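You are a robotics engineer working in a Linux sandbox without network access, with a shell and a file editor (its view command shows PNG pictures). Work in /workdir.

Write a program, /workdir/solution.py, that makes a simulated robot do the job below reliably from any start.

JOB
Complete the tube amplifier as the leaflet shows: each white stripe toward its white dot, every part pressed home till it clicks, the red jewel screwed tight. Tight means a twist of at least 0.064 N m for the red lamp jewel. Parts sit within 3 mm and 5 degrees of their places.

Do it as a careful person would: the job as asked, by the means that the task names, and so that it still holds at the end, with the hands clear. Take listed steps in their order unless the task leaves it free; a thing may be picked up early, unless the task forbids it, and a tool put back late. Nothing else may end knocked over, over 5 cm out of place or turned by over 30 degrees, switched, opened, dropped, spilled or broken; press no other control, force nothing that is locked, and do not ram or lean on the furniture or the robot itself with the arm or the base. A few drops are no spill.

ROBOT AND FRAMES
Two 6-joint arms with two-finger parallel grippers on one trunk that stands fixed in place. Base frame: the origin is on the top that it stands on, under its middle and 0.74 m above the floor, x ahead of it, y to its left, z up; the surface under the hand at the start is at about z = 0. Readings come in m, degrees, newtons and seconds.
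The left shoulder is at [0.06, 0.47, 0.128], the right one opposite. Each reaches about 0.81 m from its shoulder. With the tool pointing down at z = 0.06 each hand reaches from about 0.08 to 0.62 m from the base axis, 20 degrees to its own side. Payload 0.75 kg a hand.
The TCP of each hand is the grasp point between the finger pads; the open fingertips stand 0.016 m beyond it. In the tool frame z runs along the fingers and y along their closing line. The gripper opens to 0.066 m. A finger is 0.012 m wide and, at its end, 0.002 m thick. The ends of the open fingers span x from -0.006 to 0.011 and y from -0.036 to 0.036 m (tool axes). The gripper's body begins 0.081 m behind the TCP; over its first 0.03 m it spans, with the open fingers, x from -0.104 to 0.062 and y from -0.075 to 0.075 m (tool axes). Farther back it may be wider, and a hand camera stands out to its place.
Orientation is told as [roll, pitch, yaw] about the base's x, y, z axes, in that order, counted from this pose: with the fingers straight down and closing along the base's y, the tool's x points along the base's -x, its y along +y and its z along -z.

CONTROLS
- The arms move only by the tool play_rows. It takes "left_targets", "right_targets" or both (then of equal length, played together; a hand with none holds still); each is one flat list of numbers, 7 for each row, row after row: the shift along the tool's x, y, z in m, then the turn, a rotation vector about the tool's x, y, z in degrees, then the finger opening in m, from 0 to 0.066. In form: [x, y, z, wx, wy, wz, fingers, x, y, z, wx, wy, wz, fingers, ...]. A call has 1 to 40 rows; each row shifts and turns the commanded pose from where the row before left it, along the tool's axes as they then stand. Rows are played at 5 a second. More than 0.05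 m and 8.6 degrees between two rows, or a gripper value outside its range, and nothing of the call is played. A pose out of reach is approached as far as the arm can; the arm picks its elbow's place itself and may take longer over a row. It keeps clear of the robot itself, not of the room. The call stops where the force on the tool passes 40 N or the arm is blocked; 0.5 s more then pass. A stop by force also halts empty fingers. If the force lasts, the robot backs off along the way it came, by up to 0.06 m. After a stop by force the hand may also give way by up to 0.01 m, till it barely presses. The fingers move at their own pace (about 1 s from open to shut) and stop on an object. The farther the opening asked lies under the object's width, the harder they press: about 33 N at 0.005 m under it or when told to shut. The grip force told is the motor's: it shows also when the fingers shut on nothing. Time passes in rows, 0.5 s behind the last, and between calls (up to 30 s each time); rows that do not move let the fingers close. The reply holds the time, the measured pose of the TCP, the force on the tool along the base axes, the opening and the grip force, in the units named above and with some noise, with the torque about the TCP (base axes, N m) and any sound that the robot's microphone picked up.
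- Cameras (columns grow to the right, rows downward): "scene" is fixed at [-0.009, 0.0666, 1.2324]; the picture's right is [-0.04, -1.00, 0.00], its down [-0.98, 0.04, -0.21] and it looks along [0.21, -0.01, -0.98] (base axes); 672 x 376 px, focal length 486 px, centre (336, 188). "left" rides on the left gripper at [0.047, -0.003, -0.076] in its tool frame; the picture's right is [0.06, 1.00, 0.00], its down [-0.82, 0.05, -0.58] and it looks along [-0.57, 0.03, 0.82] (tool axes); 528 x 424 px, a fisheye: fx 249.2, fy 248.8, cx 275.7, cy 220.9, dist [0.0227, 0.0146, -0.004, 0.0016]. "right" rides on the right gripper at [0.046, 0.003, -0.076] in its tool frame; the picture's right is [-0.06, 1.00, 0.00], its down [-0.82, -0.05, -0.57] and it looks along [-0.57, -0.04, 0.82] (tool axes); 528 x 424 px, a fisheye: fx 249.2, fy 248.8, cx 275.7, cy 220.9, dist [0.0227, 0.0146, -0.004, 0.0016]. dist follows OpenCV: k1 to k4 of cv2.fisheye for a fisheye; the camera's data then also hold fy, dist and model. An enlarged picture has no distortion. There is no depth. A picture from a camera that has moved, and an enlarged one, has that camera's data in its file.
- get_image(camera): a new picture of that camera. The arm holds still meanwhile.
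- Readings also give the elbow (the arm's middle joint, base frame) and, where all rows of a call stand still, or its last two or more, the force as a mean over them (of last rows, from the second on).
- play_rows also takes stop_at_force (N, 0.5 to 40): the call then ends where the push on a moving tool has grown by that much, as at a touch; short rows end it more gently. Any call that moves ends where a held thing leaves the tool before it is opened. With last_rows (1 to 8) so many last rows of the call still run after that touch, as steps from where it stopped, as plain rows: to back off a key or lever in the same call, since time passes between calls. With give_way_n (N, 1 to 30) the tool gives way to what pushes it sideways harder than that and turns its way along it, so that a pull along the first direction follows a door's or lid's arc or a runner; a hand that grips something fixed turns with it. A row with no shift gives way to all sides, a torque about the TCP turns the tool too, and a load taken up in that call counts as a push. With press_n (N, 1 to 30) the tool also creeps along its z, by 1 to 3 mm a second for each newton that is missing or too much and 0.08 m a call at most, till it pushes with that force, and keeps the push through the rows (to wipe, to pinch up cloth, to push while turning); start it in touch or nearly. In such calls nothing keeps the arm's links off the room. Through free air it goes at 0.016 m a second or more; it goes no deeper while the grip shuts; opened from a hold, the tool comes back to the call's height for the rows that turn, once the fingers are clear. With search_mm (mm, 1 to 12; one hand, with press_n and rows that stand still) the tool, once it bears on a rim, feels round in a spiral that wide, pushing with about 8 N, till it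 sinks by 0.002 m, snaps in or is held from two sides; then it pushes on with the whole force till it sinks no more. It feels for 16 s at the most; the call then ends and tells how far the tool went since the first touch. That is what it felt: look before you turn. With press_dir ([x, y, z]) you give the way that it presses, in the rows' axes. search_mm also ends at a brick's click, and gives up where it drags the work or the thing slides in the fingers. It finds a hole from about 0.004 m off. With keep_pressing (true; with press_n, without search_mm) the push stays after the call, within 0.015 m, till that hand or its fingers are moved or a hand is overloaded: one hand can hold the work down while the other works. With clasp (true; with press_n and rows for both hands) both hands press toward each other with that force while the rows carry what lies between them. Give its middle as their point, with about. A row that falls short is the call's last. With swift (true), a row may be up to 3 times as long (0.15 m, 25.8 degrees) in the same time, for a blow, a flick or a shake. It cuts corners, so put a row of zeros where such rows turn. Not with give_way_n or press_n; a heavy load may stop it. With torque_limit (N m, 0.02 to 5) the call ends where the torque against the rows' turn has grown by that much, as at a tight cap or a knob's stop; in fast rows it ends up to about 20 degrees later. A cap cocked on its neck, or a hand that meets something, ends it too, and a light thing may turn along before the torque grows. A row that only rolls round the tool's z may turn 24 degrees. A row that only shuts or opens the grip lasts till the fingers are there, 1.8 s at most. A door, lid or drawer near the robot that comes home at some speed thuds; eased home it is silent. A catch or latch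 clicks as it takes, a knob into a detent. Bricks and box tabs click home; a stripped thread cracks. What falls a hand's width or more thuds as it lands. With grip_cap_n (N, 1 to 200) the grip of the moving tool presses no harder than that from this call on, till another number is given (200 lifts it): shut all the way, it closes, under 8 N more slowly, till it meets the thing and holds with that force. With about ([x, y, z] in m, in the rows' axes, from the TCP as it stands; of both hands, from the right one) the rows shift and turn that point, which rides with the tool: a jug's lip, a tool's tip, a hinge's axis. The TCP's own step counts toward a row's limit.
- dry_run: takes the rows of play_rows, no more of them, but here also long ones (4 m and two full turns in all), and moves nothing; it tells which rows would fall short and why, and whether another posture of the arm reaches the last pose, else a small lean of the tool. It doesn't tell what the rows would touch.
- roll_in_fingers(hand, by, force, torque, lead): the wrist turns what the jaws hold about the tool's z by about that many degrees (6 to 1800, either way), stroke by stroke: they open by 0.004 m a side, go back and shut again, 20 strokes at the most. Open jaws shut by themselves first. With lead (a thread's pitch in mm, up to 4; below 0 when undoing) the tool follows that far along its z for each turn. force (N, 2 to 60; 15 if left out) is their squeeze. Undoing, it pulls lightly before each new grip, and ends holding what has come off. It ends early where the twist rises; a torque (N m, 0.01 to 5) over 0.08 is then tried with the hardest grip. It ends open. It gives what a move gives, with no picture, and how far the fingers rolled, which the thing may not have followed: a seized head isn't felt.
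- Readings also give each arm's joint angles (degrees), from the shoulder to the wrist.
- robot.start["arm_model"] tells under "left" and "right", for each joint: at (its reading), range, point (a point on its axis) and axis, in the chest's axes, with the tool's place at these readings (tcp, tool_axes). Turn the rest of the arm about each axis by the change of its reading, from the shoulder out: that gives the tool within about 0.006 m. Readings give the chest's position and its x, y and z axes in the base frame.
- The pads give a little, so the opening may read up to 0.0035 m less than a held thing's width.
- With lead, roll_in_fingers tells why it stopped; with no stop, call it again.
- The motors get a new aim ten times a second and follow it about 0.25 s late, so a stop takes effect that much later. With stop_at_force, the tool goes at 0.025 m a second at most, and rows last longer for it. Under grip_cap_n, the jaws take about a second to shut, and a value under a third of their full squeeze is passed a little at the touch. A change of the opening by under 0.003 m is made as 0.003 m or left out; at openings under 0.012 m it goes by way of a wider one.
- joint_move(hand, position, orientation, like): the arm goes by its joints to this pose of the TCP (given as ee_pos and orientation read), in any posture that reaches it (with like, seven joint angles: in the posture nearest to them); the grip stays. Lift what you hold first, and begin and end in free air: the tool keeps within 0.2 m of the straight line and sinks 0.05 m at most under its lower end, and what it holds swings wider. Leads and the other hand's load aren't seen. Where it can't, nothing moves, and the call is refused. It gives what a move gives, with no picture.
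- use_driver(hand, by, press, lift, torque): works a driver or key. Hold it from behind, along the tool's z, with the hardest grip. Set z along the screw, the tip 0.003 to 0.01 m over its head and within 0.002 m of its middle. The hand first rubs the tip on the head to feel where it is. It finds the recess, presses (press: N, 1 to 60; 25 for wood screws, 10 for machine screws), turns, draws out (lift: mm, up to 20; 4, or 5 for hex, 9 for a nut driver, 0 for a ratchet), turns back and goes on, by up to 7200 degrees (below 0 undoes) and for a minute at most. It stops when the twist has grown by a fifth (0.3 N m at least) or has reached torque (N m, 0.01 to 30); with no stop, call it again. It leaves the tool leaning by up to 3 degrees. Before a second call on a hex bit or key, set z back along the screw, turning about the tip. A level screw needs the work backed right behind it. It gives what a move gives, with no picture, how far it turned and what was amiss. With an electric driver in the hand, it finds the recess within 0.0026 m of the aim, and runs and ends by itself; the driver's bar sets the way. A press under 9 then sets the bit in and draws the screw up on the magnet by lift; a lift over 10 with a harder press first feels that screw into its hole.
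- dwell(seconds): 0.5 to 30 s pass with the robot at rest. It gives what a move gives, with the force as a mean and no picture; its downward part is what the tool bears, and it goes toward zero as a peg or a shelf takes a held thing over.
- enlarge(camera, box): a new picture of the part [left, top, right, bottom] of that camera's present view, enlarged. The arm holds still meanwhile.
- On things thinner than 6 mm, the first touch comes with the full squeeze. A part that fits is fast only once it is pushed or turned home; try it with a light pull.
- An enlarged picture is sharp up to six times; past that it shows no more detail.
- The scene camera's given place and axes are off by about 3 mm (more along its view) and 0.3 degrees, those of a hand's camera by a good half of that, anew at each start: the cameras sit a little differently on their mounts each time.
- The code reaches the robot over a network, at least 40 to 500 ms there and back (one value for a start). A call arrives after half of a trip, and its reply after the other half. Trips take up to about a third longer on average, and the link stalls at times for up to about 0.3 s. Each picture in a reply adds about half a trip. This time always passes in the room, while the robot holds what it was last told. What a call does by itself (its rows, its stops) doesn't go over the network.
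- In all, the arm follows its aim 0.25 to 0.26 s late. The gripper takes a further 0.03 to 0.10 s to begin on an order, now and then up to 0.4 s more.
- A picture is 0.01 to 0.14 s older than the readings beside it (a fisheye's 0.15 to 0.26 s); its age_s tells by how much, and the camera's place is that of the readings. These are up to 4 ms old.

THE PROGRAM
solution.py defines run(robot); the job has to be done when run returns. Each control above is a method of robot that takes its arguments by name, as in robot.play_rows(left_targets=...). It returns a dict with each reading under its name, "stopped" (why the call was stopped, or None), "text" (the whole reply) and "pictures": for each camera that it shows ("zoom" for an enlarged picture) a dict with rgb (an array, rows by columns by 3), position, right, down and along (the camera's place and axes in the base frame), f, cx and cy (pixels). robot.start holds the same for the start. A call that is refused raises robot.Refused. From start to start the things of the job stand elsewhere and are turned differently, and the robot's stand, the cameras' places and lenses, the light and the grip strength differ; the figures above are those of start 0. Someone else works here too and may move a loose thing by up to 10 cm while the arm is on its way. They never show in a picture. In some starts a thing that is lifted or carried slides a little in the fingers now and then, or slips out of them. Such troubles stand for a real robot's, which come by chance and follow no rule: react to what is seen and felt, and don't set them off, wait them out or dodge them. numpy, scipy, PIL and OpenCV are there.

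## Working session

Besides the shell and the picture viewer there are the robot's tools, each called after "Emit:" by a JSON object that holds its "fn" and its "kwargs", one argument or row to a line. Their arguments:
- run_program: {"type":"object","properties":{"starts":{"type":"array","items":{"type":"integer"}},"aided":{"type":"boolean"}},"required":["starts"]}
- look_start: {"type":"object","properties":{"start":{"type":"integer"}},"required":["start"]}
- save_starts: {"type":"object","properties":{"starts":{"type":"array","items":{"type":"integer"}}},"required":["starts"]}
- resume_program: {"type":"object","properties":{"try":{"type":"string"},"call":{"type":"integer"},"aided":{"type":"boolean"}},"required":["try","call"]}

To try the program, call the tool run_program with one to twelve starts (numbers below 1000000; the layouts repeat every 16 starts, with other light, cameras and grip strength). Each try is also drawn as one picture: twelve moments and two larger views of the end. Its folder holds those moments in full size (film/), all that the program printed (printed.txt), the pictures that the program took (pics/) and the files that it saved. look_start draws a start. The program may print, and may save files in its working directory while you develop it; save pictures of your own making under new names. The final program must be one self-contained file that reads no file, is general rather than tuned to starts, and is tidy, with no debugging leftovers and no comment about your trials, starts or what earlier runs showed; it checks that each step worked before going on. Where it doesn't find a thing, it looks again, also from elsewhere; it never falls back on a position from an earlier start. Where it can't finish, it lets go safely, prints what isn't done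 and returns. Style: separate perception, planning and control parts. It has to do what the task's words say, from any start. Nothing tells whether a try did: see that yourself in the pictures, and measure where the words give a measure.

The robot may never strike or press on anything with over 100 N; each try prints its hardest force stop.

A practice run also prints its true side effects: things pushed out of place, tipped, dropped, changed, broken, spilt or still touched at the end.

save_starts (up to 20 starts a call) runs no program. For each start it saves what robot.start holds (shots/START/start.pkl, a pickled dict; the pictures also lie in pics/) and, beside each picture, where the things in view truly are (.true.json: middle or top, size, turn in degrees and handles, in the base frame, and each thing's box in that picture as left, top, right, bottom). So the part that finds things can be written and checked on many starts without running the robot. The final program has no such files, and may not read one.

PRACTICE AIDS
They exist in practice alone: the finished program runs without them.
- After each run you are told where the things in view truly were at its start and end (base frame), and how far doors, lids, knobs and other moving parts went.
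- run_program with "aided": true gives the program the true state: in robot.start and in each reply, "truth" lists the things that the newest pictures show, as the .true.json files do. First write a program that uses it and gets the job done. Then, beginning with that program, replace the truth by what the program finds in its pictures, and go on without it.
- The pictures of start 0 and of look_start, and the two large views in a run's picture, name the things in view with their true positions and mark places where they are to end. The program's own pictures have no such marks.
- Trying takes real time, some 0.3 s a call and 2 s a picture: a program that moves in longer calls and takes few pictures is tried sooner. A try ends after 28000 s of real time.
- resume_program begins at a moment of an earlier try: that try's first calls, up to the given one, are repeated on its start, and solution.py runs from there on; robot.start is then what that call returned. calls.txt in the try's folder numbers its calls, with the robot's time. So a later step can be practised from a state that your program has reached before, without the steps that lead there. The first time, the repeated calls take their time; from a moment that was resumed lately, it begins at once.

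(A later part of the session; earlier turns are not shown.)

```bash
cd /workdir; for s in 4 11 12 2; do echo "=== $s"; grep -E "TRIAL|SEARCHED|RESTED|PUSH|STROKE|roll|measure_at_rest|heard" runs/018_start$s/log.txt | cut -c1-220 | head -70; done
```

```text
=== 4
  confirm@6 blue capacitor r=True score [0.78] moved [0.1 -0.2 -0.1] turn [-0.0 0.2 -0.0] at [144.6 330.7 24.0] axis [-56.1 -11.7] roll -167.3 known 0 stripes [] cpu 0.1
TRIAL 0 [0. 0.] above [ 1.3 -1.1 16.1] down [ 1.1 -0.2  9.1] [0.8, -1.1, 5.0]
RESTED [ 0.9 -0.2  7.8] [-2.2, 1.8, 3.9]
TRIAL 1 [-0.7  0.7] above [-0.9  0.6 15.1] down [-0.5  0.   9. ] [2.5, -4.6, 3.5]
RESTED [-0.7  0.   8.1] [0.8, -0.9, 6.2]
TRIAL 2 [ 0.1 -1.5] above [-0.9 -2.  17.2] down [ 0.7 -0.5  9.6] [-0.7, -0.1, 2.1]
SEARCHED [ 4.2 -0.3  2.1] [7.6, -2.1, 9.7]
TRIAL 3 [1.2 1.6] above [ 0.6  2.  18.1] down [ 1.8  0.3 10.4] [-1.7, 0.6, 2.4]
SEARCHED [ 3.9 -0.5  2.9] [4.2, -1.0, 10.9]
TRIAL 4 [-3.  -0.5] above [-2.3  0.7 14.2] down [-1.8  0.6 11.3] [3.1, -1.1, 9.9]
SEARCHED [-0.9 -0.4  5.4] [0.0, 0.9, -0.9]
TRIAL 5 [ 1.3 -0.8] above [ 0.4 -0.9 18. ] down [1.5 0.  9.4] [-0.2, -0.9, 3.2]
RESTED [ 1.4 -0.2  8.6] [-1.0, -0.9, 3.8]
TRIAL 6 [-0.  0.] above [ 0.7  0.8 13.9] down [ 0.7 -0.   8.9] [0.6, -0.4, 6.2]
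RESTED [ 0.9 -0.2  8. ] [1.8, -1.4, 7.2]
PUSH 6 [0.7 0.1 6.5] [1.8, -2.2, 10.2]
PUSH 10 [0.8 0.1 6.2] [-1.2, 1.1, 9.5]
PUSH 14 [ 0.9 -0.1  5.4] [0.2, -0.9, 16.2]
    #114 t176.2 l play2 p[74.3 -10.8 112.7] F[-1.0, -0.6, 16.0] T[-0.17, 0.0, 0.03] gap 30.3/33 heard: snap
PUSH 18 [ 0.7 -0.1  0.8] [-1.0, -0.6, 16.0]
  measure_at_rest@120 blue capacitor r=0.835 score [0.77 0.8 ] moved [0.0 -0.3 -0.3] turn [-0.1 0.2 0.0] at [70.8 -11.1 57.4] axis [-0.2 -0.2] roll -0.3 known 0 stripes [] cpu 0.2
=== 11
  confirm@8 small tube r=True score [0.55] moved [0.3 0.9 -0.3] turn [0.2 -0.4 -0.2] at [-146.9 -295.7 22.4] axis [-51.1 -23.2] roll 112.9 known 1 stripes ['40:0.25'] cpu 0.1
TRIAL 0 [0. 0.] above [ 0.  -0.7 10. ] down [ 0.4 -0.5  2.8] [-0.4, 0.8, 7.1]
RESTED [ 0.3 -0.5  2.7] [0.5, 0.2, 9.2]
TRIAL 1 [-0.7  0.7] above [-0.2 -0.8  9.3] down [-0.3 -0.4  2.9] [0.3, -0.3, 7.2]
RESTED [-0.1 -0.4  2.8] [1.9, -1.7, 10.4]
TRIAL 2 [ 0.1 -1.5] above [ 0.1 -1.4  9.9] down [ 0.  -0.7  2.9] [0.9, 1.0, 9.7]
RESTED [ 0.  -0.6  2.9] [0.8, -1.4, 9.8]
TRIAL 3 [1.2 1.6] above [0.4 0.5 9.8] down [0.6 0.  3. ] [-0.7, -0.5, 5.6]
RESTED [ 0.6 -0.1  2.9] [-0.5, -1.4, 6.5]
TRIAL 4 [-3.  -0.5] above [-3.8 -0.8 10.1] down [-2.2 -2.8  8.7] [-0.7, -0.3, 15.2]
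SEARCHED [ 0.9 -0.7  2.7] [-1.6, 1.3, 2.7]
TRIAL 5 [ 1.3 -0.8] above [ 1.9 -1.   9.7] down [ 0.1 -0.7  2.6] [-1.7, 3.1, 6.9]
RESTED [ 0.1 -0.7  2.5] [-0.5, 0.0, 10.2]
TRIAL 6 [-0.  0.] above [ 1.1 -0.5  9.2] down [ 0.7 -0.3  2.8] [-0.5, 2.3, 9.9]
RESTED [ 0.5 -0.4  2.8] [-0.3, -0.3, 10.4]
PUSH 6 [ 0.4 -0.3  2.8] [-1.2, 0.7, 10.8]
PUSH 10 [ 0.5 -0.2  2.7] [-0.8, -1.0, 15.7]
    #97 t127.6 l play2 p[-69.7 148.7 104.0] F[-0.8, 0.8, 19.1] T[-0.13, 0.06, 0.03] gap 19.1/33 heard: snap
PUSH 14 [ 0.2 -0.1  1.9] [-0.8, 0.8, 19.1]
  measure_at_rest@103 small tube r=0.686 score [0.64 0.61] moved [0.1 -0.1 -0.1] turn [0.2 -0.1 0.1] at [-68.8 148.8 58.8] axis [-0.2 -0.2] roll 0.2 known 1 stripes ['-102:0.00', '-0:0.62'] cpu 0.1
  confirm@108 tube shield r=True score [0.73] moved [0.2 0.7 0.1] turn [-0.0 0.1 -0.0] at [-47.1 -314.0 9.1] axis [0.1 0.0] roll -180.0 known 0 stripes [] cpu 0.1
  confirm@124 tube shield r=True score [0.66] moved [-1.4 -0.1 0.1] turn [-0.3 0.0 -0.0] at [-211.4 -78.6 -0.2] axis [-0.2 -0.0] roll -94.4 known 0 stripes [] cpu 0.1
TRIAL 0 [0. 0.] above [ 0.5 -0.2  9. ] down [ 1.6 -0.9  6.8] [-0.1, 3.6, 11.6]
SEARCHED [ 1.4 -0.9  1.1] [-1.5, 0.4, 2.0]
TRIAL 1 [-0.4  0.3] above [-0.2  0.2  8. ] down [ 0.1 -0.3  1.1] [1.3, 0.2, 5.3]
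RESTED [ 0.2 -0.4  0.9] [0.4, -1.1, 9.9]
    #155 t217.6 l play3 p[-71.2 145.9 115.6] F[-0.6, 0.0, 14.8] T[0.42, 0.1, 0.09] gap 25.9/33 heard: pop
TRIAL 2 [ 0.1 -1. ] above [ 0.7 -1.3  9.5] down [ 1.3 -2.4  7.2] [-0.6, 0.0, 14.8]
    #156 t220.2 l play2 p[-71.4 146.0 115.6] F[-0.4, 0.8, -2.3] T[0.01, -0.03, -0.02] gap 25.9/33 the left tool went since the first touch: [-0.0002, 0.0002, 0.0] | heard: snap | stopped in row 2 (left hand): it sank and
SEARCHED [ 1.2 -2.4  7.2] [-0.4, 0.8, -2.3]
TRIAL 3 [0. 0.] above [ 0.4 -0.4  9.9] down [ 0.4 -0.4  2.1] [-0.5, -2.3, 2.0]
RESTED [ 0.4 -0.3  0.9] [1.7, -1.0, 6.0]
PUSH 6 [ 0.2 -0.1  0.7] [-0.8, 1.6, 9.2]
PUSH 10 [ 0.3 -0.2  0.6] [0.4, -0.8, 16.6]
PUSH 14 [ 0.4 -0.1  0.5] [0.2, -0.3, 17.1]
PUSH 18 [0.2 0.1 0.4] [-0.3, -0.6, 21.5]
    #168 t232.2 l play2 p[-71.9 147.9 107.6] F[0.7, -0.7, 23.1] T[0.03, 0.02, 0.0] gap 25.7/33 heard: snap
PUSH 22 [ 0.3  0.  -0.8] [0.7, -0.7, 23.1]
  measure_at_rest@174 tube shield r=0.796 score [0.78 0.69] moved [-0.2 -0.3 0.6] turn [-0.0 0.0 -0.0] at [-68.9 148.6 56.8] axis [-0.1 -0.1] roll -0.1 known 0 stripes [] cpu 0.1
=== 12
  confirm@8 pointer knob r=True score [0.59] moved [0.0 0.2 -0.1] turn [-0.8 -0.7 0.8] at [-85.8 -258.0 8.9] axis [-0.7 0.8] roll 2.2 known 1 stripes ['-0:1.08'] cpu 0.1
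TRIAL 0 [0. 0.] above [ 1.5 -0.1 19.8] down [ 0.7  0.6 11.9] [0.9, 0.0, 5.8]
RESTED [ 0.1 -0.3  6.1] [-0.3, -0.3, 1.9]
TRIAL 1 [-0.7  0.7] above [ 2.   1.3 19.1] down [ 0.7  2.3 13.7] [-0.5, -2.9, 6.3]
SEARCHED [ 0.5 -0.1 -0.3] [0.6, 0.6, 3.7]
TRIAL 2 [ 0.1 -1.5] above [-0.7 -0.8 15.6] down [ 0.3 -0.5  9.5] [0.9, 6.3, 2.3]
RESTED [ 0.1 -0.4  5.8] [1.4, 3.7, 2.9]
TRIAL 3 [1.2 1.6] above [ 3.1  0.2 18.2] down [ 0.7  1.1 12.1] [0.4, 0.0, 8.3]
RESTED [ 0.5  0.8 11.8] [0.6, 2.3, 10.1]
TRIAL 4 [-3.  -0.5] above [-1.5 -1.3 17.3] down [-0.9 -0.2 11.8] [0.8, 0.9, 3.7]
RESTED [ 0.1 -0.2  7.7] [1.5, 3.3, 2.7]
TRIAL 5 [ 1.3 -0.8] above [ 1.  -0.7 17.3] down [ 1.5  0.5 12.2] [-1.3, -0.2, 3.3]
RESTED [ 0.3 -0.5  6.6] [1.3, 2.1, 1.5]
TRIAL 6 [-0.  0.] above [ 1.  -0.6 15.8] down [-0.2  0.2 10.1] [0.7, -1.5, 1.7]
RESTED [-0.   0.1  5.3] [1.5, 3.8, 3.3]
PUSH 6 [-0.2 -0.2 -0.1] [0.8, 1.7, 1.9]
PUSH 10 [-0.3 -0.2 -0.5] [0.3, 1.7, 9.8]
PUSH 14 [-0.  -0.2 -0.7] [1.4, 4.9, 16.3]
PUSH 18 [-0.1 -0.2 -0.7] [0.8, 0.7, 16.6]
    #76 t93.8 r play2 p[-64.9 -14.1 74.9] F[1.6, 5.0, 21.7] T[0.01, 0.12, -0.06] gap 25.0/33 heard: snap
PUSH 22 [-0.1  0.2 -1.7] [1.6, 5.0, 21.7]
  measure_at_rest@82 pointer knob r=0.746 score [0.62 0.65] moved [-0.1 -0.2 0.2] turn [-0.5 0.8 1.2] at [-66.0 -13.2 55.5] axis [0.7 0.2] roll 1.0 known 1 stripes ['0:1.01', '-0:0.92'] cpu 0.2
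=== 2
  confirm@8 black power tube r=True score [0.68] moved [-0.5 0.1 -0.6] turn [0.2 -0.2 0.0] at [-12.1 246.0 11.3] axis [-0.0 0.0] roll -180.0 known 0 stripes ['0:0.00'] cpu 0.1
TRIAL 0 [0. 0.] above [ 0.5 -1.5 15.6] down [ 0.4 -0.2  7.1] [0.2, -0.1, 1.3]
RESTED [-0.2  0.6  0.5] [-0.4, 1.4, -0.5]
TRIAL 1 [-0.7  0.7] above [-0.7 -0.6 15.3] down [-0.1  0.3  7.4] [0.4, -1.5, 1.6]
RESTED [0.1 0.6 2.3] [1.4, -2.3, 1.6]
TRIAL 2 [ 0.1 -1.5] above [ 1.1 -1.4 16.4] down [ 2.  -3.3 11.6] [1.8, -0.7, 9.7]
    #43 t67.3 l play2 p[-0.4 80.2 134.0] F[-0.4, -0.9, 1.2] T[-0.27, -0.22, 0.04] gap 27.4/33 the left tool went since the first touch: [-0.0006, 0.0034, -0.0134] | heard: snap | stopped in row 2 (left hand): it sank and
SEARCHED [-0.3  0.  -1.9] [-0.4, -0.9, 1.2]
    #45 t69.5 l play2 p[-0.8 80.4 150.5] F[-0.3, -0.2, -2.4] T[-0.01, -0.02, 0.03] gap 27.7/33 heard: pop
TRIAL 3 [1.2 1.6] above [ 2.  -0.2 15.7] down [0.5 0.2 8.3] [0.6, -1.1, 1.6]
RESTED [0.3 0.9 3.8] [0.2, -1.7, 0.9]
TRIAL 4 [-3.  -0.5] above [-1.5 -1.3 14.6] down [-0.9 -2.5 11.6] [0.1, 0.1, 10.7]
SEARCHED [ 1.3  0.5 -0.2] [2.3, -3.1, 5.1]
TRIAL 5 [ 1.3 -0.8] above [ 1.7 -2.6 15.5] down [ 1.8 -3.3 11.5] [1.9, -2.9, 7.9]
SEARCHED [ 1.  -1.  -0.6] [1.9, -2.2, 4.6]
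TRIAL 6 [-0.  0.] above [-0.2 -1.5 15. ] down [ 0.4 -0.4  8. ] [0.2, -0.5, 0.6]
RESTED [0.  0.4 2.3] [2.2, -1.1, 0.9]
PUSH 6 [0.1 0.3 0. ] [1.8, -1.8, 9.8]
PUSH 10 [0.1 0.3 0. ] [0.4, -1.8, 12.1]
    #83 t128.5 l play2 p[-0.8 79.7 134.5] F[2.2, -2.0, 16.1] T[-0.09, 0.01, 0.0] gap 27.4/33 heard: snap
PUSH 14 [ 0.3  0.8 -0.9] [2.2, -2.0, 16.1]
  measure_at_rest@89 black power tube r=0.778 score [0.73 0.71] moved [-0.1 -0.4 0.1] turn [-0.4 -0.1 -0.5] at [-3.9 76.8 56.1] axis [0.3 0.2] roll -0.2 known 1 stripes ['57:0.00', '-0:1.20'] cpu 0.2
```

```bash
cd /workdir; cat dev/h3.py
```

```text
PLAN={4:[0],11:[7,10],12:[13],2:[3],6:[16],7:[16]}
LEDGE={CAPACITOR:12,POWER_TUBE:12.7,SMALL_TUBE:7,SHIELD:7,KNOB:15,JEWEL:12.5}
def where(arm,seat):
    p=arm.carried().pose; return (place(p)-[*place(seat.pose)[:2],DECK])*1e3
def tool_at(arm,seat,off):
    return frame(axes(seat.pose),[*place(seat.pose)[:2],DECK]+np.array(off)*MM)@inverse(arm.grip)
def insert(self, arm, seat):
    self.line_up(arm, seat); kind=seat.kind
    save_state(self.cell,'low%d'%NCALL[0])
    if kind is JEWEL: return screw(self,arm,seat)
    L=LEDGE[kind]
    for k,r in enumerate((0,1.0,1.5,2.0,3.0,1.5,0) if kind is not SHIELD else (0,0.5,1.0,0)):
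        o=r*np.array([np.cos(k*2.4),np.sin(k*2.4)])
        if kind is SHIELD and k==0: arm.glide(tool_at(arm,seat,(0,0,60)),0.005); arm.glide(tool_at(arm,seat,(0,0,20)),0.006,free=False)
        arm.glide(tool_at(arm,seat,(*o,L+3)),0.005,free=False); w0=where(arm,seat)
        arm.glide(tool_at(arm,seat,(*o,L-5)),0.003,free=False); w=where(arm,seat)
        log('TRIAL',k,o.round(1),'above',w0.round(1),'down',w.round(1),arm.value('force'))
        if w[2]>L-2.5:
            d=axes(arm.pose()).T@-UP
            arm.play([arm.command]*2,press_n=8,search_mm=4,press_dir=[float(v) for v in d])
            log('SEARCHED',where(arm,seat).round(1),arm.value('force')); arm.command=arm.resting_command(); 
            log('   cmd unknown')
            arm.call('play_rows',**{arm.name+'_targets':[0,0,-0.003,0,0,0,0]},stop_at_force=40)
            arm.call('play_rows',**{arm.name+'_targets':[0,0,-0.012,0,0,0,0]+[0,0,-0.012,0,0,0,0]*(kind is not SHIELD)})
            arm.anchor()
        else:
            arm.push(arm.joints(),-5*UP); log('RESTED',where(arm,seat).round(1),arm.value('force'))
        if k==6 or (kind is SHIELD and k==3):
            if where(arm,seat)[2]>L-2.5: arm.glide(tool_at(arm,seat,(0,0,L-5)),0.003,free=False)
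            break
        arm.glide(tool_at(arm,seat,(0,0,L+(12 if kind is not SHIELD else 5))),0.005,free=False)
        if kind is not SHIELD: self.observer.measure_held(arm)
    q=arm.joints()
    for f in range(6,50,4):
        r=arm.push(q,-f*UP); log('PUSH',f,where(arm,seat).round(1),arm.value('force'))
        if clicked(r) or r['stopped'] or arm.value('force')[2]>35: break
    arm.relax()
    part = self.let_go(arm, open_for(seat.kind, 0.01), 0.045)
    self.scene.seated.append(part)
    self.observer.measure_at_rest(part, arm)
def screw(self, arm, seat):
    for k in range(4):
        arm.glide(tool_at(arm,seat,(0,0,16)),0.005,free=False)
        arm.glide(tool_at(arm,seat,(0,0,6)),0.003,free=False); log('TRIAL',where(arm,seat))
        if where(arm,seat)[2]<9.5: break
    arm.glide(tool_at(arm,seat,(0,0,2)),0.003,free=False); log('RESTED',where(arm,seat))
    part,arm.held=arm.carried(),None
    arm.set_fingers(0.03); tool=arm.pose()
    arm.settle(frame(axes_from(-UP,axes(tool)[:,0]),[*LAMP_POST,place(tool)[2]+0.001]),0.6*MM,6)
    self.observer.measure_at_rest(part,arm)
    save_state(self.cell,'roll%d'%NCALL[0])
    if start_no()==6:
        for k in range(4):
            r=arm.call('roll_in_fingers',hand=arm.name,by=360,force=15,torque=0.08,lead=1.5)
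            log('yaw',arm.joints().round(1))
            self.observer.measure_at_rest(part,arm)
        arm.opening=open_for(JEWEL); arm.command=arm.resting_command(); arm.adrift=True
    else:
        base=arm.pose()
        for k in range(16):
            z=place(base)[2]-min(k*0.0003,0.003)
            P=lambda a:frame(axes(base)@rot_z(rad(a)),[*LAMP_POST,z])
            arm.glide(P(-45),free=False); arm.opening=0.0; arm.play([arm.command]*2,grip_cap_n=12)
            q=arm.kin.joints_for(np.stack([P(a) for a in range(-37,46,8)])); q0=arm.joints()
            r=arm.play(arm.commands_through([arm.aim(j)+FRICTION_LAG*[0,0,0,0,0,1] for j in q]),torque_limit=0.08)
            log('STROKE',k,(arm.joints()-q0).round(1),r['stopped'])
            arm.set_fingers(0.03)
            if arm.adrift: arm.anchor()
            if k%2: self.observer.measure_at_rest(part,arm)
        arm.play([arm.command],grip_cap_n=200)
    arm.glide(backed_off(arm.pose(),0.05),free=False)
    self.observer.measure_at_rest(part,arm)
def run(robot):
    Assembler.insert=insert
    robot=instrument(robot); cell=cached_cell(robot); A=Assembler(cell,Observer(cell))
    globals()['ATTEMPTS']=2
    for i in PLAN[start_no()]:
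        print(i,A.fill(SEATS[i]),now())
        if any(a.held for a in cell.arms): break
```

```bash
cd /workdir; for s in 6 7; do echo "=== $s"; grep -nE "TRIAL|SEARCHED|RESTED|PUSH|STROKE|roll_in|measure_at_rest|heard|yaw" runs/018_start$s/log.txt | cut -c1-420 | head -70; done
```

```text
=== 6
29:TRIAL [ 0.706  -0.1548  5.6854]
31:RESTED [0.1828 0.0136 3.5979]
36:  measure_at_rest@31 red jewel r=0.598 score [0.5  0.49] moved [-0.0 -0.1 0.3] turn [-0.1 0.1 -0.0] at [-71.9 -157.1 60.9] axis [0.2 -0.1] roll -0.3 known 0 stripes [] cpu 0.1
38:yaw [ 56.7  13.5 101.4   3.7  65.1  25.6]
40:  measure_at_rest@35 red jewel r=0.540 score [0.52 0.22] moved [0.0 0.2 -0.2] turn [0.2 0.5 -0.0] at [-71.9 -156.9 60.7] axis [0.6 -0.3] roll -0.3 known 0 stripes [] cpu 0.1
42:yaw [ 57.4  13.8 100.6   3.9  66.2 100.9]
44:  measure_at_rest@39 red jewel r=0.613 score [0.5  0.55] moved [-0.0 0.5 -0.5] turn [-1.0 -1.4 0.0] at [-71.6 -156.6 60.2] axis [-0.8 0.7] roll -0.3 known 0 stripes [] cpu 0.2
46:yaw [ 56.4  14.1 101.2   4.3  65.3   3.7]
48:  measure_at_rest@43 red jewel r=0.515 score [0.52 0.  ] moved [-0.2 -1.0 -0.7] turn [1.1 1.0 -0.0] at [-72.0 -157.4 59.4] axis [0.2 -0.4] roll -0.3 known 0 stripes [] cpu 0.1
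50:yaw [ 55.8  14.4 100.8   5.4  65.2 175.4]
52:  measure_at_rest@47 red jewel r=0.505 score [0.51 0.  ] moved [0.9 0.8 -0.5] turn [-0.6 0.9 0.0] at [-71.3 -156.7 59.0] axis [1.1 0.3] roll -0.3 known 0 stripes [] cpu 0.1
55:  measure_at_rest@51 red jewel r=0.669 score [0.62 0.52] moved [-0.4 -0.2 -0.9] turn [0.4 -0.9 -0.0] at [-71.5 -156.8 58.0] axis [0.1 -0.2] roll -0.3 known 0 stripes [] cpu 0.2
=== 7
30:TRIAL [1.5083 0.9782 8.3841]
32:RESTED [1.2825 0.6929 7.9838]
41:  measure_at_rest@36 red jewel r=0.558 score [0.51 0.33] moved [-0.8 -0.8 -5.4] turn [0.1 0.3 -0.0] at [-71.6 -157.1 59.6] axis [0.2 -0.4] roll -0.0 known 0 stripes [] cpu 0.1
45:STROKE 0 [ 0.1  0.   0.   0.   0.  88.1] None
50:STROKE 1 [ 0.  -0.   0.  -0.  -0.  88.1] None
53:  measure_at_rest@47 red jewel r=0.569 score [0.5  0.43] moved [-0.3 0.1 -0.2] turn [-1.0 -0.6 0.0] at [-71.8 -157.2 59.3] axis [-0.4 0.6] roll -0.0 known 0 stripes [] cpu 0.1
57:STROKE 2 [ 0.  -0.   0.1 -0.  -0.1 88. ] None
62:STROKE 3 [ 0.1  0.   0.   0.   0.  87.9] None
65:  measure_at_rest@58 red jewel r=0.528 score [0.46 0.41] moved [0.2 -0.0 -0.9] turn [0.2 -0.1 -0.0] at [-71.6 -157.2 58.4] axis [-0.5 0.4] roll -0.0 known 0 stripes [] cpu 0.1
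69:STROKE 4 [ 0.   0.   0.   0.   0.  88.1] None
74:STROKE 5 [ 0.  -0.   0.1  0.1 -0.1 88.3] None
77:  measure_at_rest@69 red jewel r=0.578 score [0.53 0.4 ] moved [-0.2 -0.0 0.1] turn [0.1 -0.2 0.0] at [-71.8 -157.2 58.5] axis [-0.7 0.3] roll -0.0 known 0 stripes [] cpu 0.2
81:STROKE 6 [ 0.2 -0.  -0.  -0.1  0.1 88.3] None
86:STROKE 7 [ 0.  0. -0.  0.  0. 88.] None
89:  measure_at_rest@80 red jewel r=0.557 score [0.51 0.4 ] moved [0.0 0.1 -0.5] turn [0.2 0.1 -0.0] at [-71.8 -157.0 58.0] axis [-0.6 0.0] roll -0.0 known 0 stripes [] cpu 0.2
93:STROKE 8 [-0.   0.1 -0.  -0.2 -0.1 88.1] None
98:STROKE 9 [ 0.1  0.1 -0.  -0.1  0.  88. ] None
101:  measure_at_rest@91 red jewel r=0.556 score [0.52 0.37] moved [0.0 -0.2 -0.5] turn [-0.1 -0.3 0.0] at [-71.7 -157.2 57.5] axis [-0.9 0.1] roll -0.0 known 0 stripes [] cpu 0.2
105:STROKE 10 [-0.  -0.   0.  -0.  -0.  87.9] None
110:STROKE 11 [ 0.  -0.   0.1 -0.  -0.1 87.9] None
113:  measure_at_rest@102 red jewel r=0.599 score [0.55 0.42] moved [0.3 -0.3 -0.7] turn [0.0 0.5 -0.0] at [-71.5 -157.5 56.8] axis [-0.4 0.1] roll -0.0 known 0 stripes [] cpu 0.2
117:STROKE 12 [-0.  -0.   0.   0.1 -0.  31.3] stopped in row 7 (right hand): the torque grew by the amount asked; the commanded pose is now the measured one
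123:STROKE 13 [ 0.   0.  -0.  -0.  -0.   4.1] stopped in row 3 (right hand): the torque grew by the amount asked; the commanded pose is now the measured one
127:  measure_at_rest@115 red jewel r=0.621 score [0.55 0.48] moved [-0.1 -0.1 -0.1] turn [-0.1 -0.4 0.0] at [-71.5 -157.6 56.6] axis [-0.8 0.2] roll -0.0 known 0 stripes [] cpu 0.2
131:STROKE 14 [ 0.  -0.   0.  -0.1  0.   2.1] stopped in row 3 (right hand): the torque grew by the amount asked; the commanded pose is now the measured one
137:STROKE 15 [ 0.  -0.   0.  -0.1 -0.1  1.7] stopped in row 3 (right hand): the torque grew by the amount asked; the commanded pose is now the measured one
141:  measure_at_rest@128 red jewel r=0.609 score [0.54 0.47] moved [-0.2 0.2 0.1] turn [0.1 -0.3 0.0] at [-71.7 -157.4 56.7] axis [-1.1 0.1] roll -0.0 known 0 stripes [] cpu 0.2
145:  measure_at_rest@133 red jewel r=0.686 score [0.65 0.53] moved [-0.2 0.0 -0.0] turn [-0.5 -0.3 -0.0] at [-71.8 -157.4 56.7] axis [-1.3 0.6] roll -0.0 known 0 stripes [] cpu 0.1
```

```bash
cd /workdir; cat src/s0_head.py src/s1_geometry.py src/s2_job.py
```

```text
"""Assemble the tube amplifier with two arms.

The file has four parts: the description of the job, perception, planning and control.
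Places are given in the chassis frame: its origin is on the table under the middle of the
chassis, x points from the knobs to the transformers, y to the left and z up. Lengths are
in metres, joint angles in degrees and all other angles in radians.
"""
from collections import Counter
from contextlib import suppress
from copy import copy
from dataclasses import dataclass, field
from functools import cache, cached_property, lru_cache, partial

import cv2
import numpy as np
from scipy import ndimage
from scipy.linalg import block_diag
from scipy.optimize import least_squares
from scipy.sparse.csgraph import dijkstra
from scipy.spatial import ConvexHull
from scipy.spatial.transform import Rotation

cv2.setNumThreads(1)


class Failed(Exception):
    """A step did not work; the message tells why."""


# ======================================================================================
# Geometry. Poses are 4 x 4 matrices; most helpers also take whole stacks of them.
# ======================================================================================

X_AXIS, Y_AXIS, UP = np.eye(3)
TOOL_DOWN = np.diag([-1.0, 1.0, -1.0])
MM = 0.001
rad = np.radians


def rot_about(axis, angle):
    i, j = (axis + 1) % 3, (axis + 2) % 3
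    turn = np.zeros((*np.shape(angle), 3, 3))
    turn[..., axis, axis] = 1
    turn[..., i, i] = turn[..., j, j] = np.cos(angle)
    turn[..., j, i] = np.sin(angle)
    turn[..., i, j] = -turn[..., j, i]
    return turn


rot_x, rot_y, rot_z = (partial(rot_about, axis) for axis in range(3))


def rot(vector):
    return Rotation.from_rotvec(np.array(vector, float)).as_matrix()


def rot_vector(matrix):
    return Rotation.from_matrix(matrix).as_rotvec()


def turned(rotation, vector):
    return (rotation @ np.asarray(vector, float)[..., None])[..., 0]


def frame(rotation=np.eye(3), position=(0, 0, 0)):
    position = np.asarray(position, float)
    pose = np.zeros((*np.broadcast_shapes(rotation.shape[:-2], position.shape[:-1]), 4, 4))
    pose[..., :3, :3], pose[..., :3, 3], pose[..., 3, 3] = rotation, position, 1
    return pose


def place(pose):
    return pose[..., :3, 3]


def axes(pose):
    return pose[..., :3, :3]


def pointing(pose):
    return pose[..., :3, 2]


def inverse(pose):
    back = np.swapaxes(axes(pose), -1, -2)
    return frame(back, -turned(back, place(pose)))


def transform(pose, points):
    """One point or a list of points, carried by one pose or by each of a stack."""
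    points = np.asarray(points, float)
    if points.ndim == 1:
        return axes(pose) @ points + place(pose)
    return points @ np.swapaxes(axes(pose), -1, -2) + place(pose)[..., None, :]


def shifted(pose, shift):
    return frame(axes(pose), place(pose) + shift)


def backed_off(pose, distance):
    return shifted(pose, -distance * pointing(pose))


def nudged(pose, step, about):
    """The pose turned by step[:3] about a point and shifted by step[3:]."""
    turn = rot(step[:3])
    return frame(turn @ axes(pose), turn @ (place(pose) - about) + about + step[3:])


def length(vector):
    return np.linalg.norm(vector, axis=-1)


def dot(a, b):
    return np.sum(a * b, -1)


def unit(vector):
    return vector / (length(vector)[..., None] + 1e-12)


def wrap(angle):
    return (angle + np.pi) % (2 * np.pi) - np.pi


def angle_between(a, b):
    return np.arccos(np.clip(dot(unit(a), unit(b)), -1, 1))


def axes_from(z_axis, x_hint):
    """Right-handed axes with the given z and an x as near to the hint as can be."""
    z = unit(np.asarray(z_axis, float))
    y = unit(np.cross(z, x_hint + np.array([1e-6, 2e-6, 3e-6])))
    return np.stack([np.cross(y, z), y, np.broadcast_to(z, y.shape)], -1)


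def pose_gap(a, b):
    """Distance and angle between two poses."""
    cosine = (np.sum(axes(a) * axes(b), (-1, -2)) - 1) / 2
    return length(place(a) - place(b)), np.arccos(np.clip(cosine, -1, 1))


def straight_line(start, end, step, turn_step=rad(6)):
    """Poses from after the start up to the end, evenly spaced."""
    shift, turn = place(end) - place(start), rot_vector(axes(start).T @ axes(end))
    count = max(1, int(np.ceil(max(length(shift) / step, length(turn) / turn_step))))
    share = np.arange(1, count + 1)[:, None] / count
    return frame(axes(start) @ rot(turn * share), place(start) + shift * share)


def level_directions(angles):
    return np.stack([np.cos(angles), np.sin(angles), np.zeros(np.shape(angles))], -1)


def circle(centre, radius, count):
    """Points of a level circle with their outward normals."""
    normals = level_directions(np.arange(count) * 2 * np.pi / count)
    return np.asarray(centre) + radius * normals, normals


def grid(*values):
    """Every combination of the given values, one in each row."""
    return np.stack(np.meshgrid(*values, indexing="ij"), -1).reshape(-1, len(values))


class Solid:
    """A convex body, given by its corners."""

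    def __init__(self, corners, planes=None):
        self.corners = np.asarray(corners, float)
        self.planes = np.unique(ConvexHull(self.corners).equations.round(7), axis=0) if planes is None else planes
        self.low, self.high = self.corners.min(0), self.corners.max(0)

    @staticmethod
    def box(xs, ys, zs):
        return Solid(grid(xs, ys, zs))

    @staticmethod
    def turned_on_lathe(profile, at=(0, 0), sides=16):
        """The body round an upright axis with the given (height, radius) corners."""
        return Solid(np.concatenate([circle((*at, z), r, sides)[0] for z, r in profile]))

    @staticmethod
    def around(points):
        """A body with 26 faces that holds all the points."""
        normals = unit(np.delete(grid(*[(-1, 0, 1)] * 3), 13, 0))
        return Solid(points, np.c_[normals, -(points @ normals.T).max(0)])

    def moved(self, pose):
        normals = self.planes[:, :3] @ axes(pose).T
        return Solid(transform(pose, self.corners), np.c_[normals, self.planes[:, 3] - normals @ place(pose)])

    def shrunk(self, margin):
        return Solid(self.corners, self.planes + [0, 0, 0, margin])

    def distance(self, points):
        """A lower bound of the points' distance; negative inside."""
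        return (self.planes[:, :3] @ points.T + self.planes[:, 3:]).max(0)

    def hides(self, points, eye, margin=0.0):
        """Which points cannot be seen from the eye for this body, grown by the margin."""
        near = self.planes[:, :3] @ points.T + self.planes[:, 3:] - margin
        far = (self.planes[:, :3] @ eye + self.planes[:, 3] - margin)[:, None]
        crossing = near / np.where(near == far, 1e-12, near - far)
        enters = np.where(near > 0, np.where(far > 0, 2, crossing), 0).max(0)
        leaves = np.where((near <= 0) & (far > 0), crossing, 1).min(0)
        return enters < leaves


def hidden(solids, points, eye, margin=0.0):
    out = np.zeros(len(points), bool)
    for solid in solids:
        out |= solid.hides(points, eye, margin)
    return out


# ======================================================================================
# The job: the kit and its parts, measured on the things themselves
# ======================================================================================

BOARD_TOP, DECK = 0.009, 0.057
BOARD_AREA, DECK_AREA = np.array([[-0.152, -0.42], [0.128, 0.42]]), np.array([[-0.105, -0.18], [0.105, 0.18]])
DECK_MIDDLE = np.array([0.0, 0.0, DECK])
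CAPACITOR_SOCKETS = [(0.07, y) for y in (-0.011, -0.065)]
OCTAL_SOCKETS = [(-0.004, y) for y in (0.143, 0.077, 0.011, -0.055, -0.136)]
NOVAL_SOCKETS = [(-0.069, y) for y in (0.149, 0.095, 0.041)]
KNOB_SHAFTS = [(-0.066, y) for y in (-0.013, -0.059, -0.105)]
LAMP_POST = (-0.072, -0.157)
CAPACITOR_TOP, OCTAL_TOP, NOVAL_TOP = DECK + 0.012, DECK + 0.0127, DECK + 0.007
SHAFT_TOP, POST_TOP = DECK + 0.015, DECK + 0.0125
WHITE_DOTS = ([(-0.025, y) for _, y in OCTAL_SOCKETS] + [(-0.088, y) for _, y in NOVAL_SOCKETS]
              + [(-0.084, y) for _, y in KNOB_SHAFTS])


def transformer(right, left, top):
    return Solid(np.r_[grid((0.055, 0.085), (right, left), (DECK, top)),
                       grid((0.042, 0.098), (right + 0.003, left - 0.003), (DECK, top - 0.008))])


def stubs(places, radius, top):
    return [Solid.turned_on_lathe([(0, radius), (top, radius)], at, sides=12) for at in places]


CHASSIS = [Solid.box(*DECK_AREA.T, (0, DECK)), transformer(0.11, 0.172, 0.119),
           transformer(0.034, 0.096, 0.119), transformer(-0.172, -0.1, 0.129)]
FITTINGS = (stubs(CAPACITOR_SOCKETS + OCTAL_SOCKETS, 0.016, OCTAL_TOP) + stubs(NOVAL_SOCKETS, 0.0115, NOVAL_TOP)
            + stubs(KNOB_SHAFTS, 0.003, SHAFT_TOP) + stubs([LAMP_POST], 0.005, POST_TOP))
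BOARD = ([Solid.box(*BOARD_AREA.T, (-0.01, BOARD_TOP))]
         + stubs([(0.078, 0.246), (-0.012, 0.246), (-0.012, 0.316), (-0.012, 0.386), (-0.102, 0.386)], 0.02, 0.024)
         + stubs([(-0.102, 0.246), (-0.102, 0.316)], 0.016, 0.022)
         + stubs([(-0.117, y) for y in (-0.244, -0.314, -0.384)], 0.016, 0.018))


def within(area, points):
    return np.all((points[..., :2] > area[0]) & (points[..., :2] < area[1]), -1)


def ground_height(points):
    """The height of the table, the board or the deck under the points."""
    return np.where(within(DECK_AREA, points), DECK, within(BOARD_AREA, points) * BOARD_TOP)


class Kind:
    """A kind of part: a body round its z axis, with z = 0 at the end that goes in first.

    Sizes are given in millimetres as (height, radius) pairs. `opaque` and `glass` are lists of
    convex outlines; `rims` are the circles that show as edges; `tints` name the colours of some
    stretches of the surface; `stripe` runs along the side that faces the part's x axis. The
    fingers may hold it between the two heights `holds`, where it is `width` wide.
    """

    def __init__(self, name, opaque, glass=(), *, rims, tints, holds, width, stripe=None, stands=False):
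        self.name, self.holds, self.width, self.stands = name, np.array(holds) * MM, width * MM, stands
        self.outlines = [np.array(o) * MM for o in (*opaque, *glass)]
        self.solids = [Solid.turned_on_lathe(o, sides=24) for o in self.outlines]
        self.opaque, self.domed = self.solids[:len(opaque)], bool(glass)
        self.rims = np.array(rims) * MM
        self.tints = {tint: np.array(stretch) * MM for tint, stretch in tints.items()}
        self.stripe = None if stripe is None else np.array(stripe) * MM
        self.height, self.radius = np.concatenate(self.outlines).max(0)
        self.middle, self.short = UP * self.height / 2, self.height < 0.03


OCTAL_BASE, OCTAL_STRIPE = [[(0, 2.8), (1.2, 4), (13, 4)], [(13, 16), (35, 16)]], [(14, 16.2), (33, 16.2)]
CAPACITOR = Kind("blue capacitor", [[(0, 5.1), (1, 6), (11, 6)], [(11, 16), (67, 16)]],
                 rims=[(0, 5.1), (11, 16), (18, 16.2), (20, 16.2), (58, 16.2), (60, 16.2), (67, 16), (67.2, 13.3)],
                 tints={"blue": [(23, 16), (55, 16)]}, holds=(19, 54), width=32)
POWER_TUBE = Kind("black power tube", OCTAL_BASE, [[(35, 14.5), (85, 14.5), (89, 13), (91.3, 10), (93, 4)]],
                  rims=[(13, 16), (35, 16), (45, 13.2), (77.5, 13.2)],
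                  tints={"black": [(15, 16), (33, 16)]}, holds=(42, 76), width=29, stripe=OCTAL_STRIPE)
RECTIFIER = Kind("brown rectifier", OCTAL_BASE, [[(35, 17.5), (98, 17.5), (102.5, 15.6), (105.3, 12), (107, 5)]],
                 rims=[(13, 16), (35, 16), (47, 16), (88.5, 16)],
                 tints={"brown": [(15, 16), (33, 16)]}, holds=(43, 88), width=35, stripe=OCTAL_STRIPE)
SMALL_TUBE = Kind("small tube", [[(6.2, 10.3), (10.2, 10.3)]],
                  [[(10.2, 10.3), (50.5, 10.3), (53.5, 9), (55.3, 6.5), (56.5, 3)]],
                  rims=[(6.2, 10.2), (10.2, 10.2), (17.5, 8.8), (44, 8.8)],
                  tints={"dusky": [(20, 3), (42, 3)], "cream": [(7.2, 10.3), (9.2, 10.3)]},
                  holds=(12, 42), width=20.6, stripe=[(11, 10.6), (28, 10.6)])
SHIELD = Kind("tube shield", [[(0, 13.5), (59.8, 13.5)], [(59.8, 13), (62, 13)]],
              rims=[(0, 13.5), (0, 11.5), (59.9, 13.2), (62, 13), (62, 5.9)],
              tints={"grey": [(4, 13.5), (58, 13.5), (62, 13), (62, 7)]}, holds=(8, 50), width=27, stands=True)
KNOB = Kind("pointer knob", [[(0, 12.9), (16, 12.9), (19.2, 12.4)]], rims=[(0, 12.9), (0, 3.5), (19.2, 12.4)],
            tints={"black": [(0, 6), (0, 12.9), (16, 12.9), (19.2, 12.4), (19.2, 4)]},
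            holds=(9.5, 9.5), width=25.8, stripe=[(19.4, 12), (19.4, 2)], stands=True)
JEWEL = Kind("red jewel", [[(0, 10.2), (13, 10.2)], [(13, 8.5), (15.8, 8), (18.2, 6.6), (20.1, 4.6), (21.3, 2)]],
             rims=[(0, 10.2), (0, 6), (13, 10.2), (13, 8.5)], tints={"red": [(14, 8.5), (18.2, 6.6), (21.3, 2)]},
             holds=(9.5, 9.5), width=20.2, stands=True)


@dataclass(eq=False)
class Seat:
    """Where a part is at home, and how far above that it first meets something."""
    kind: Kind
    pose: np.ndarray
    entry: float


def seats(kind, places, above_deck, entry):
    return [Seat(kind, frame(rot_z(np.pi), (x, y, DECK + above_deck * MM)), entry * MM) for x, y in places]


# In the leaflet's order. Every white dot lies on the -x side of its seat.
SEATS = (seats(CAPACITOR, CAPACITOR_SOCKETS, 1, 11) + seats(POWER_TUBE, OCTAL_SOCKETS[:4], -0.3, 13)
         + seats(RECTIFIER, OCTAL_SOCKETS[4:], -0.3, 13) + seats(SMALL_TUBE, NOVAL_SOCKETS, 0.8, 6.2)
         + seats(SHIELD, NOVAL_SOCKETS, 0.5, 57) + seats(KNOB, KNOB_SHAFTS, 2, 13) + seats(JEWEL, [LAMP_POST], 1, 11.5))
KIT = Counter(seat.kind for seat in SEATS)
```

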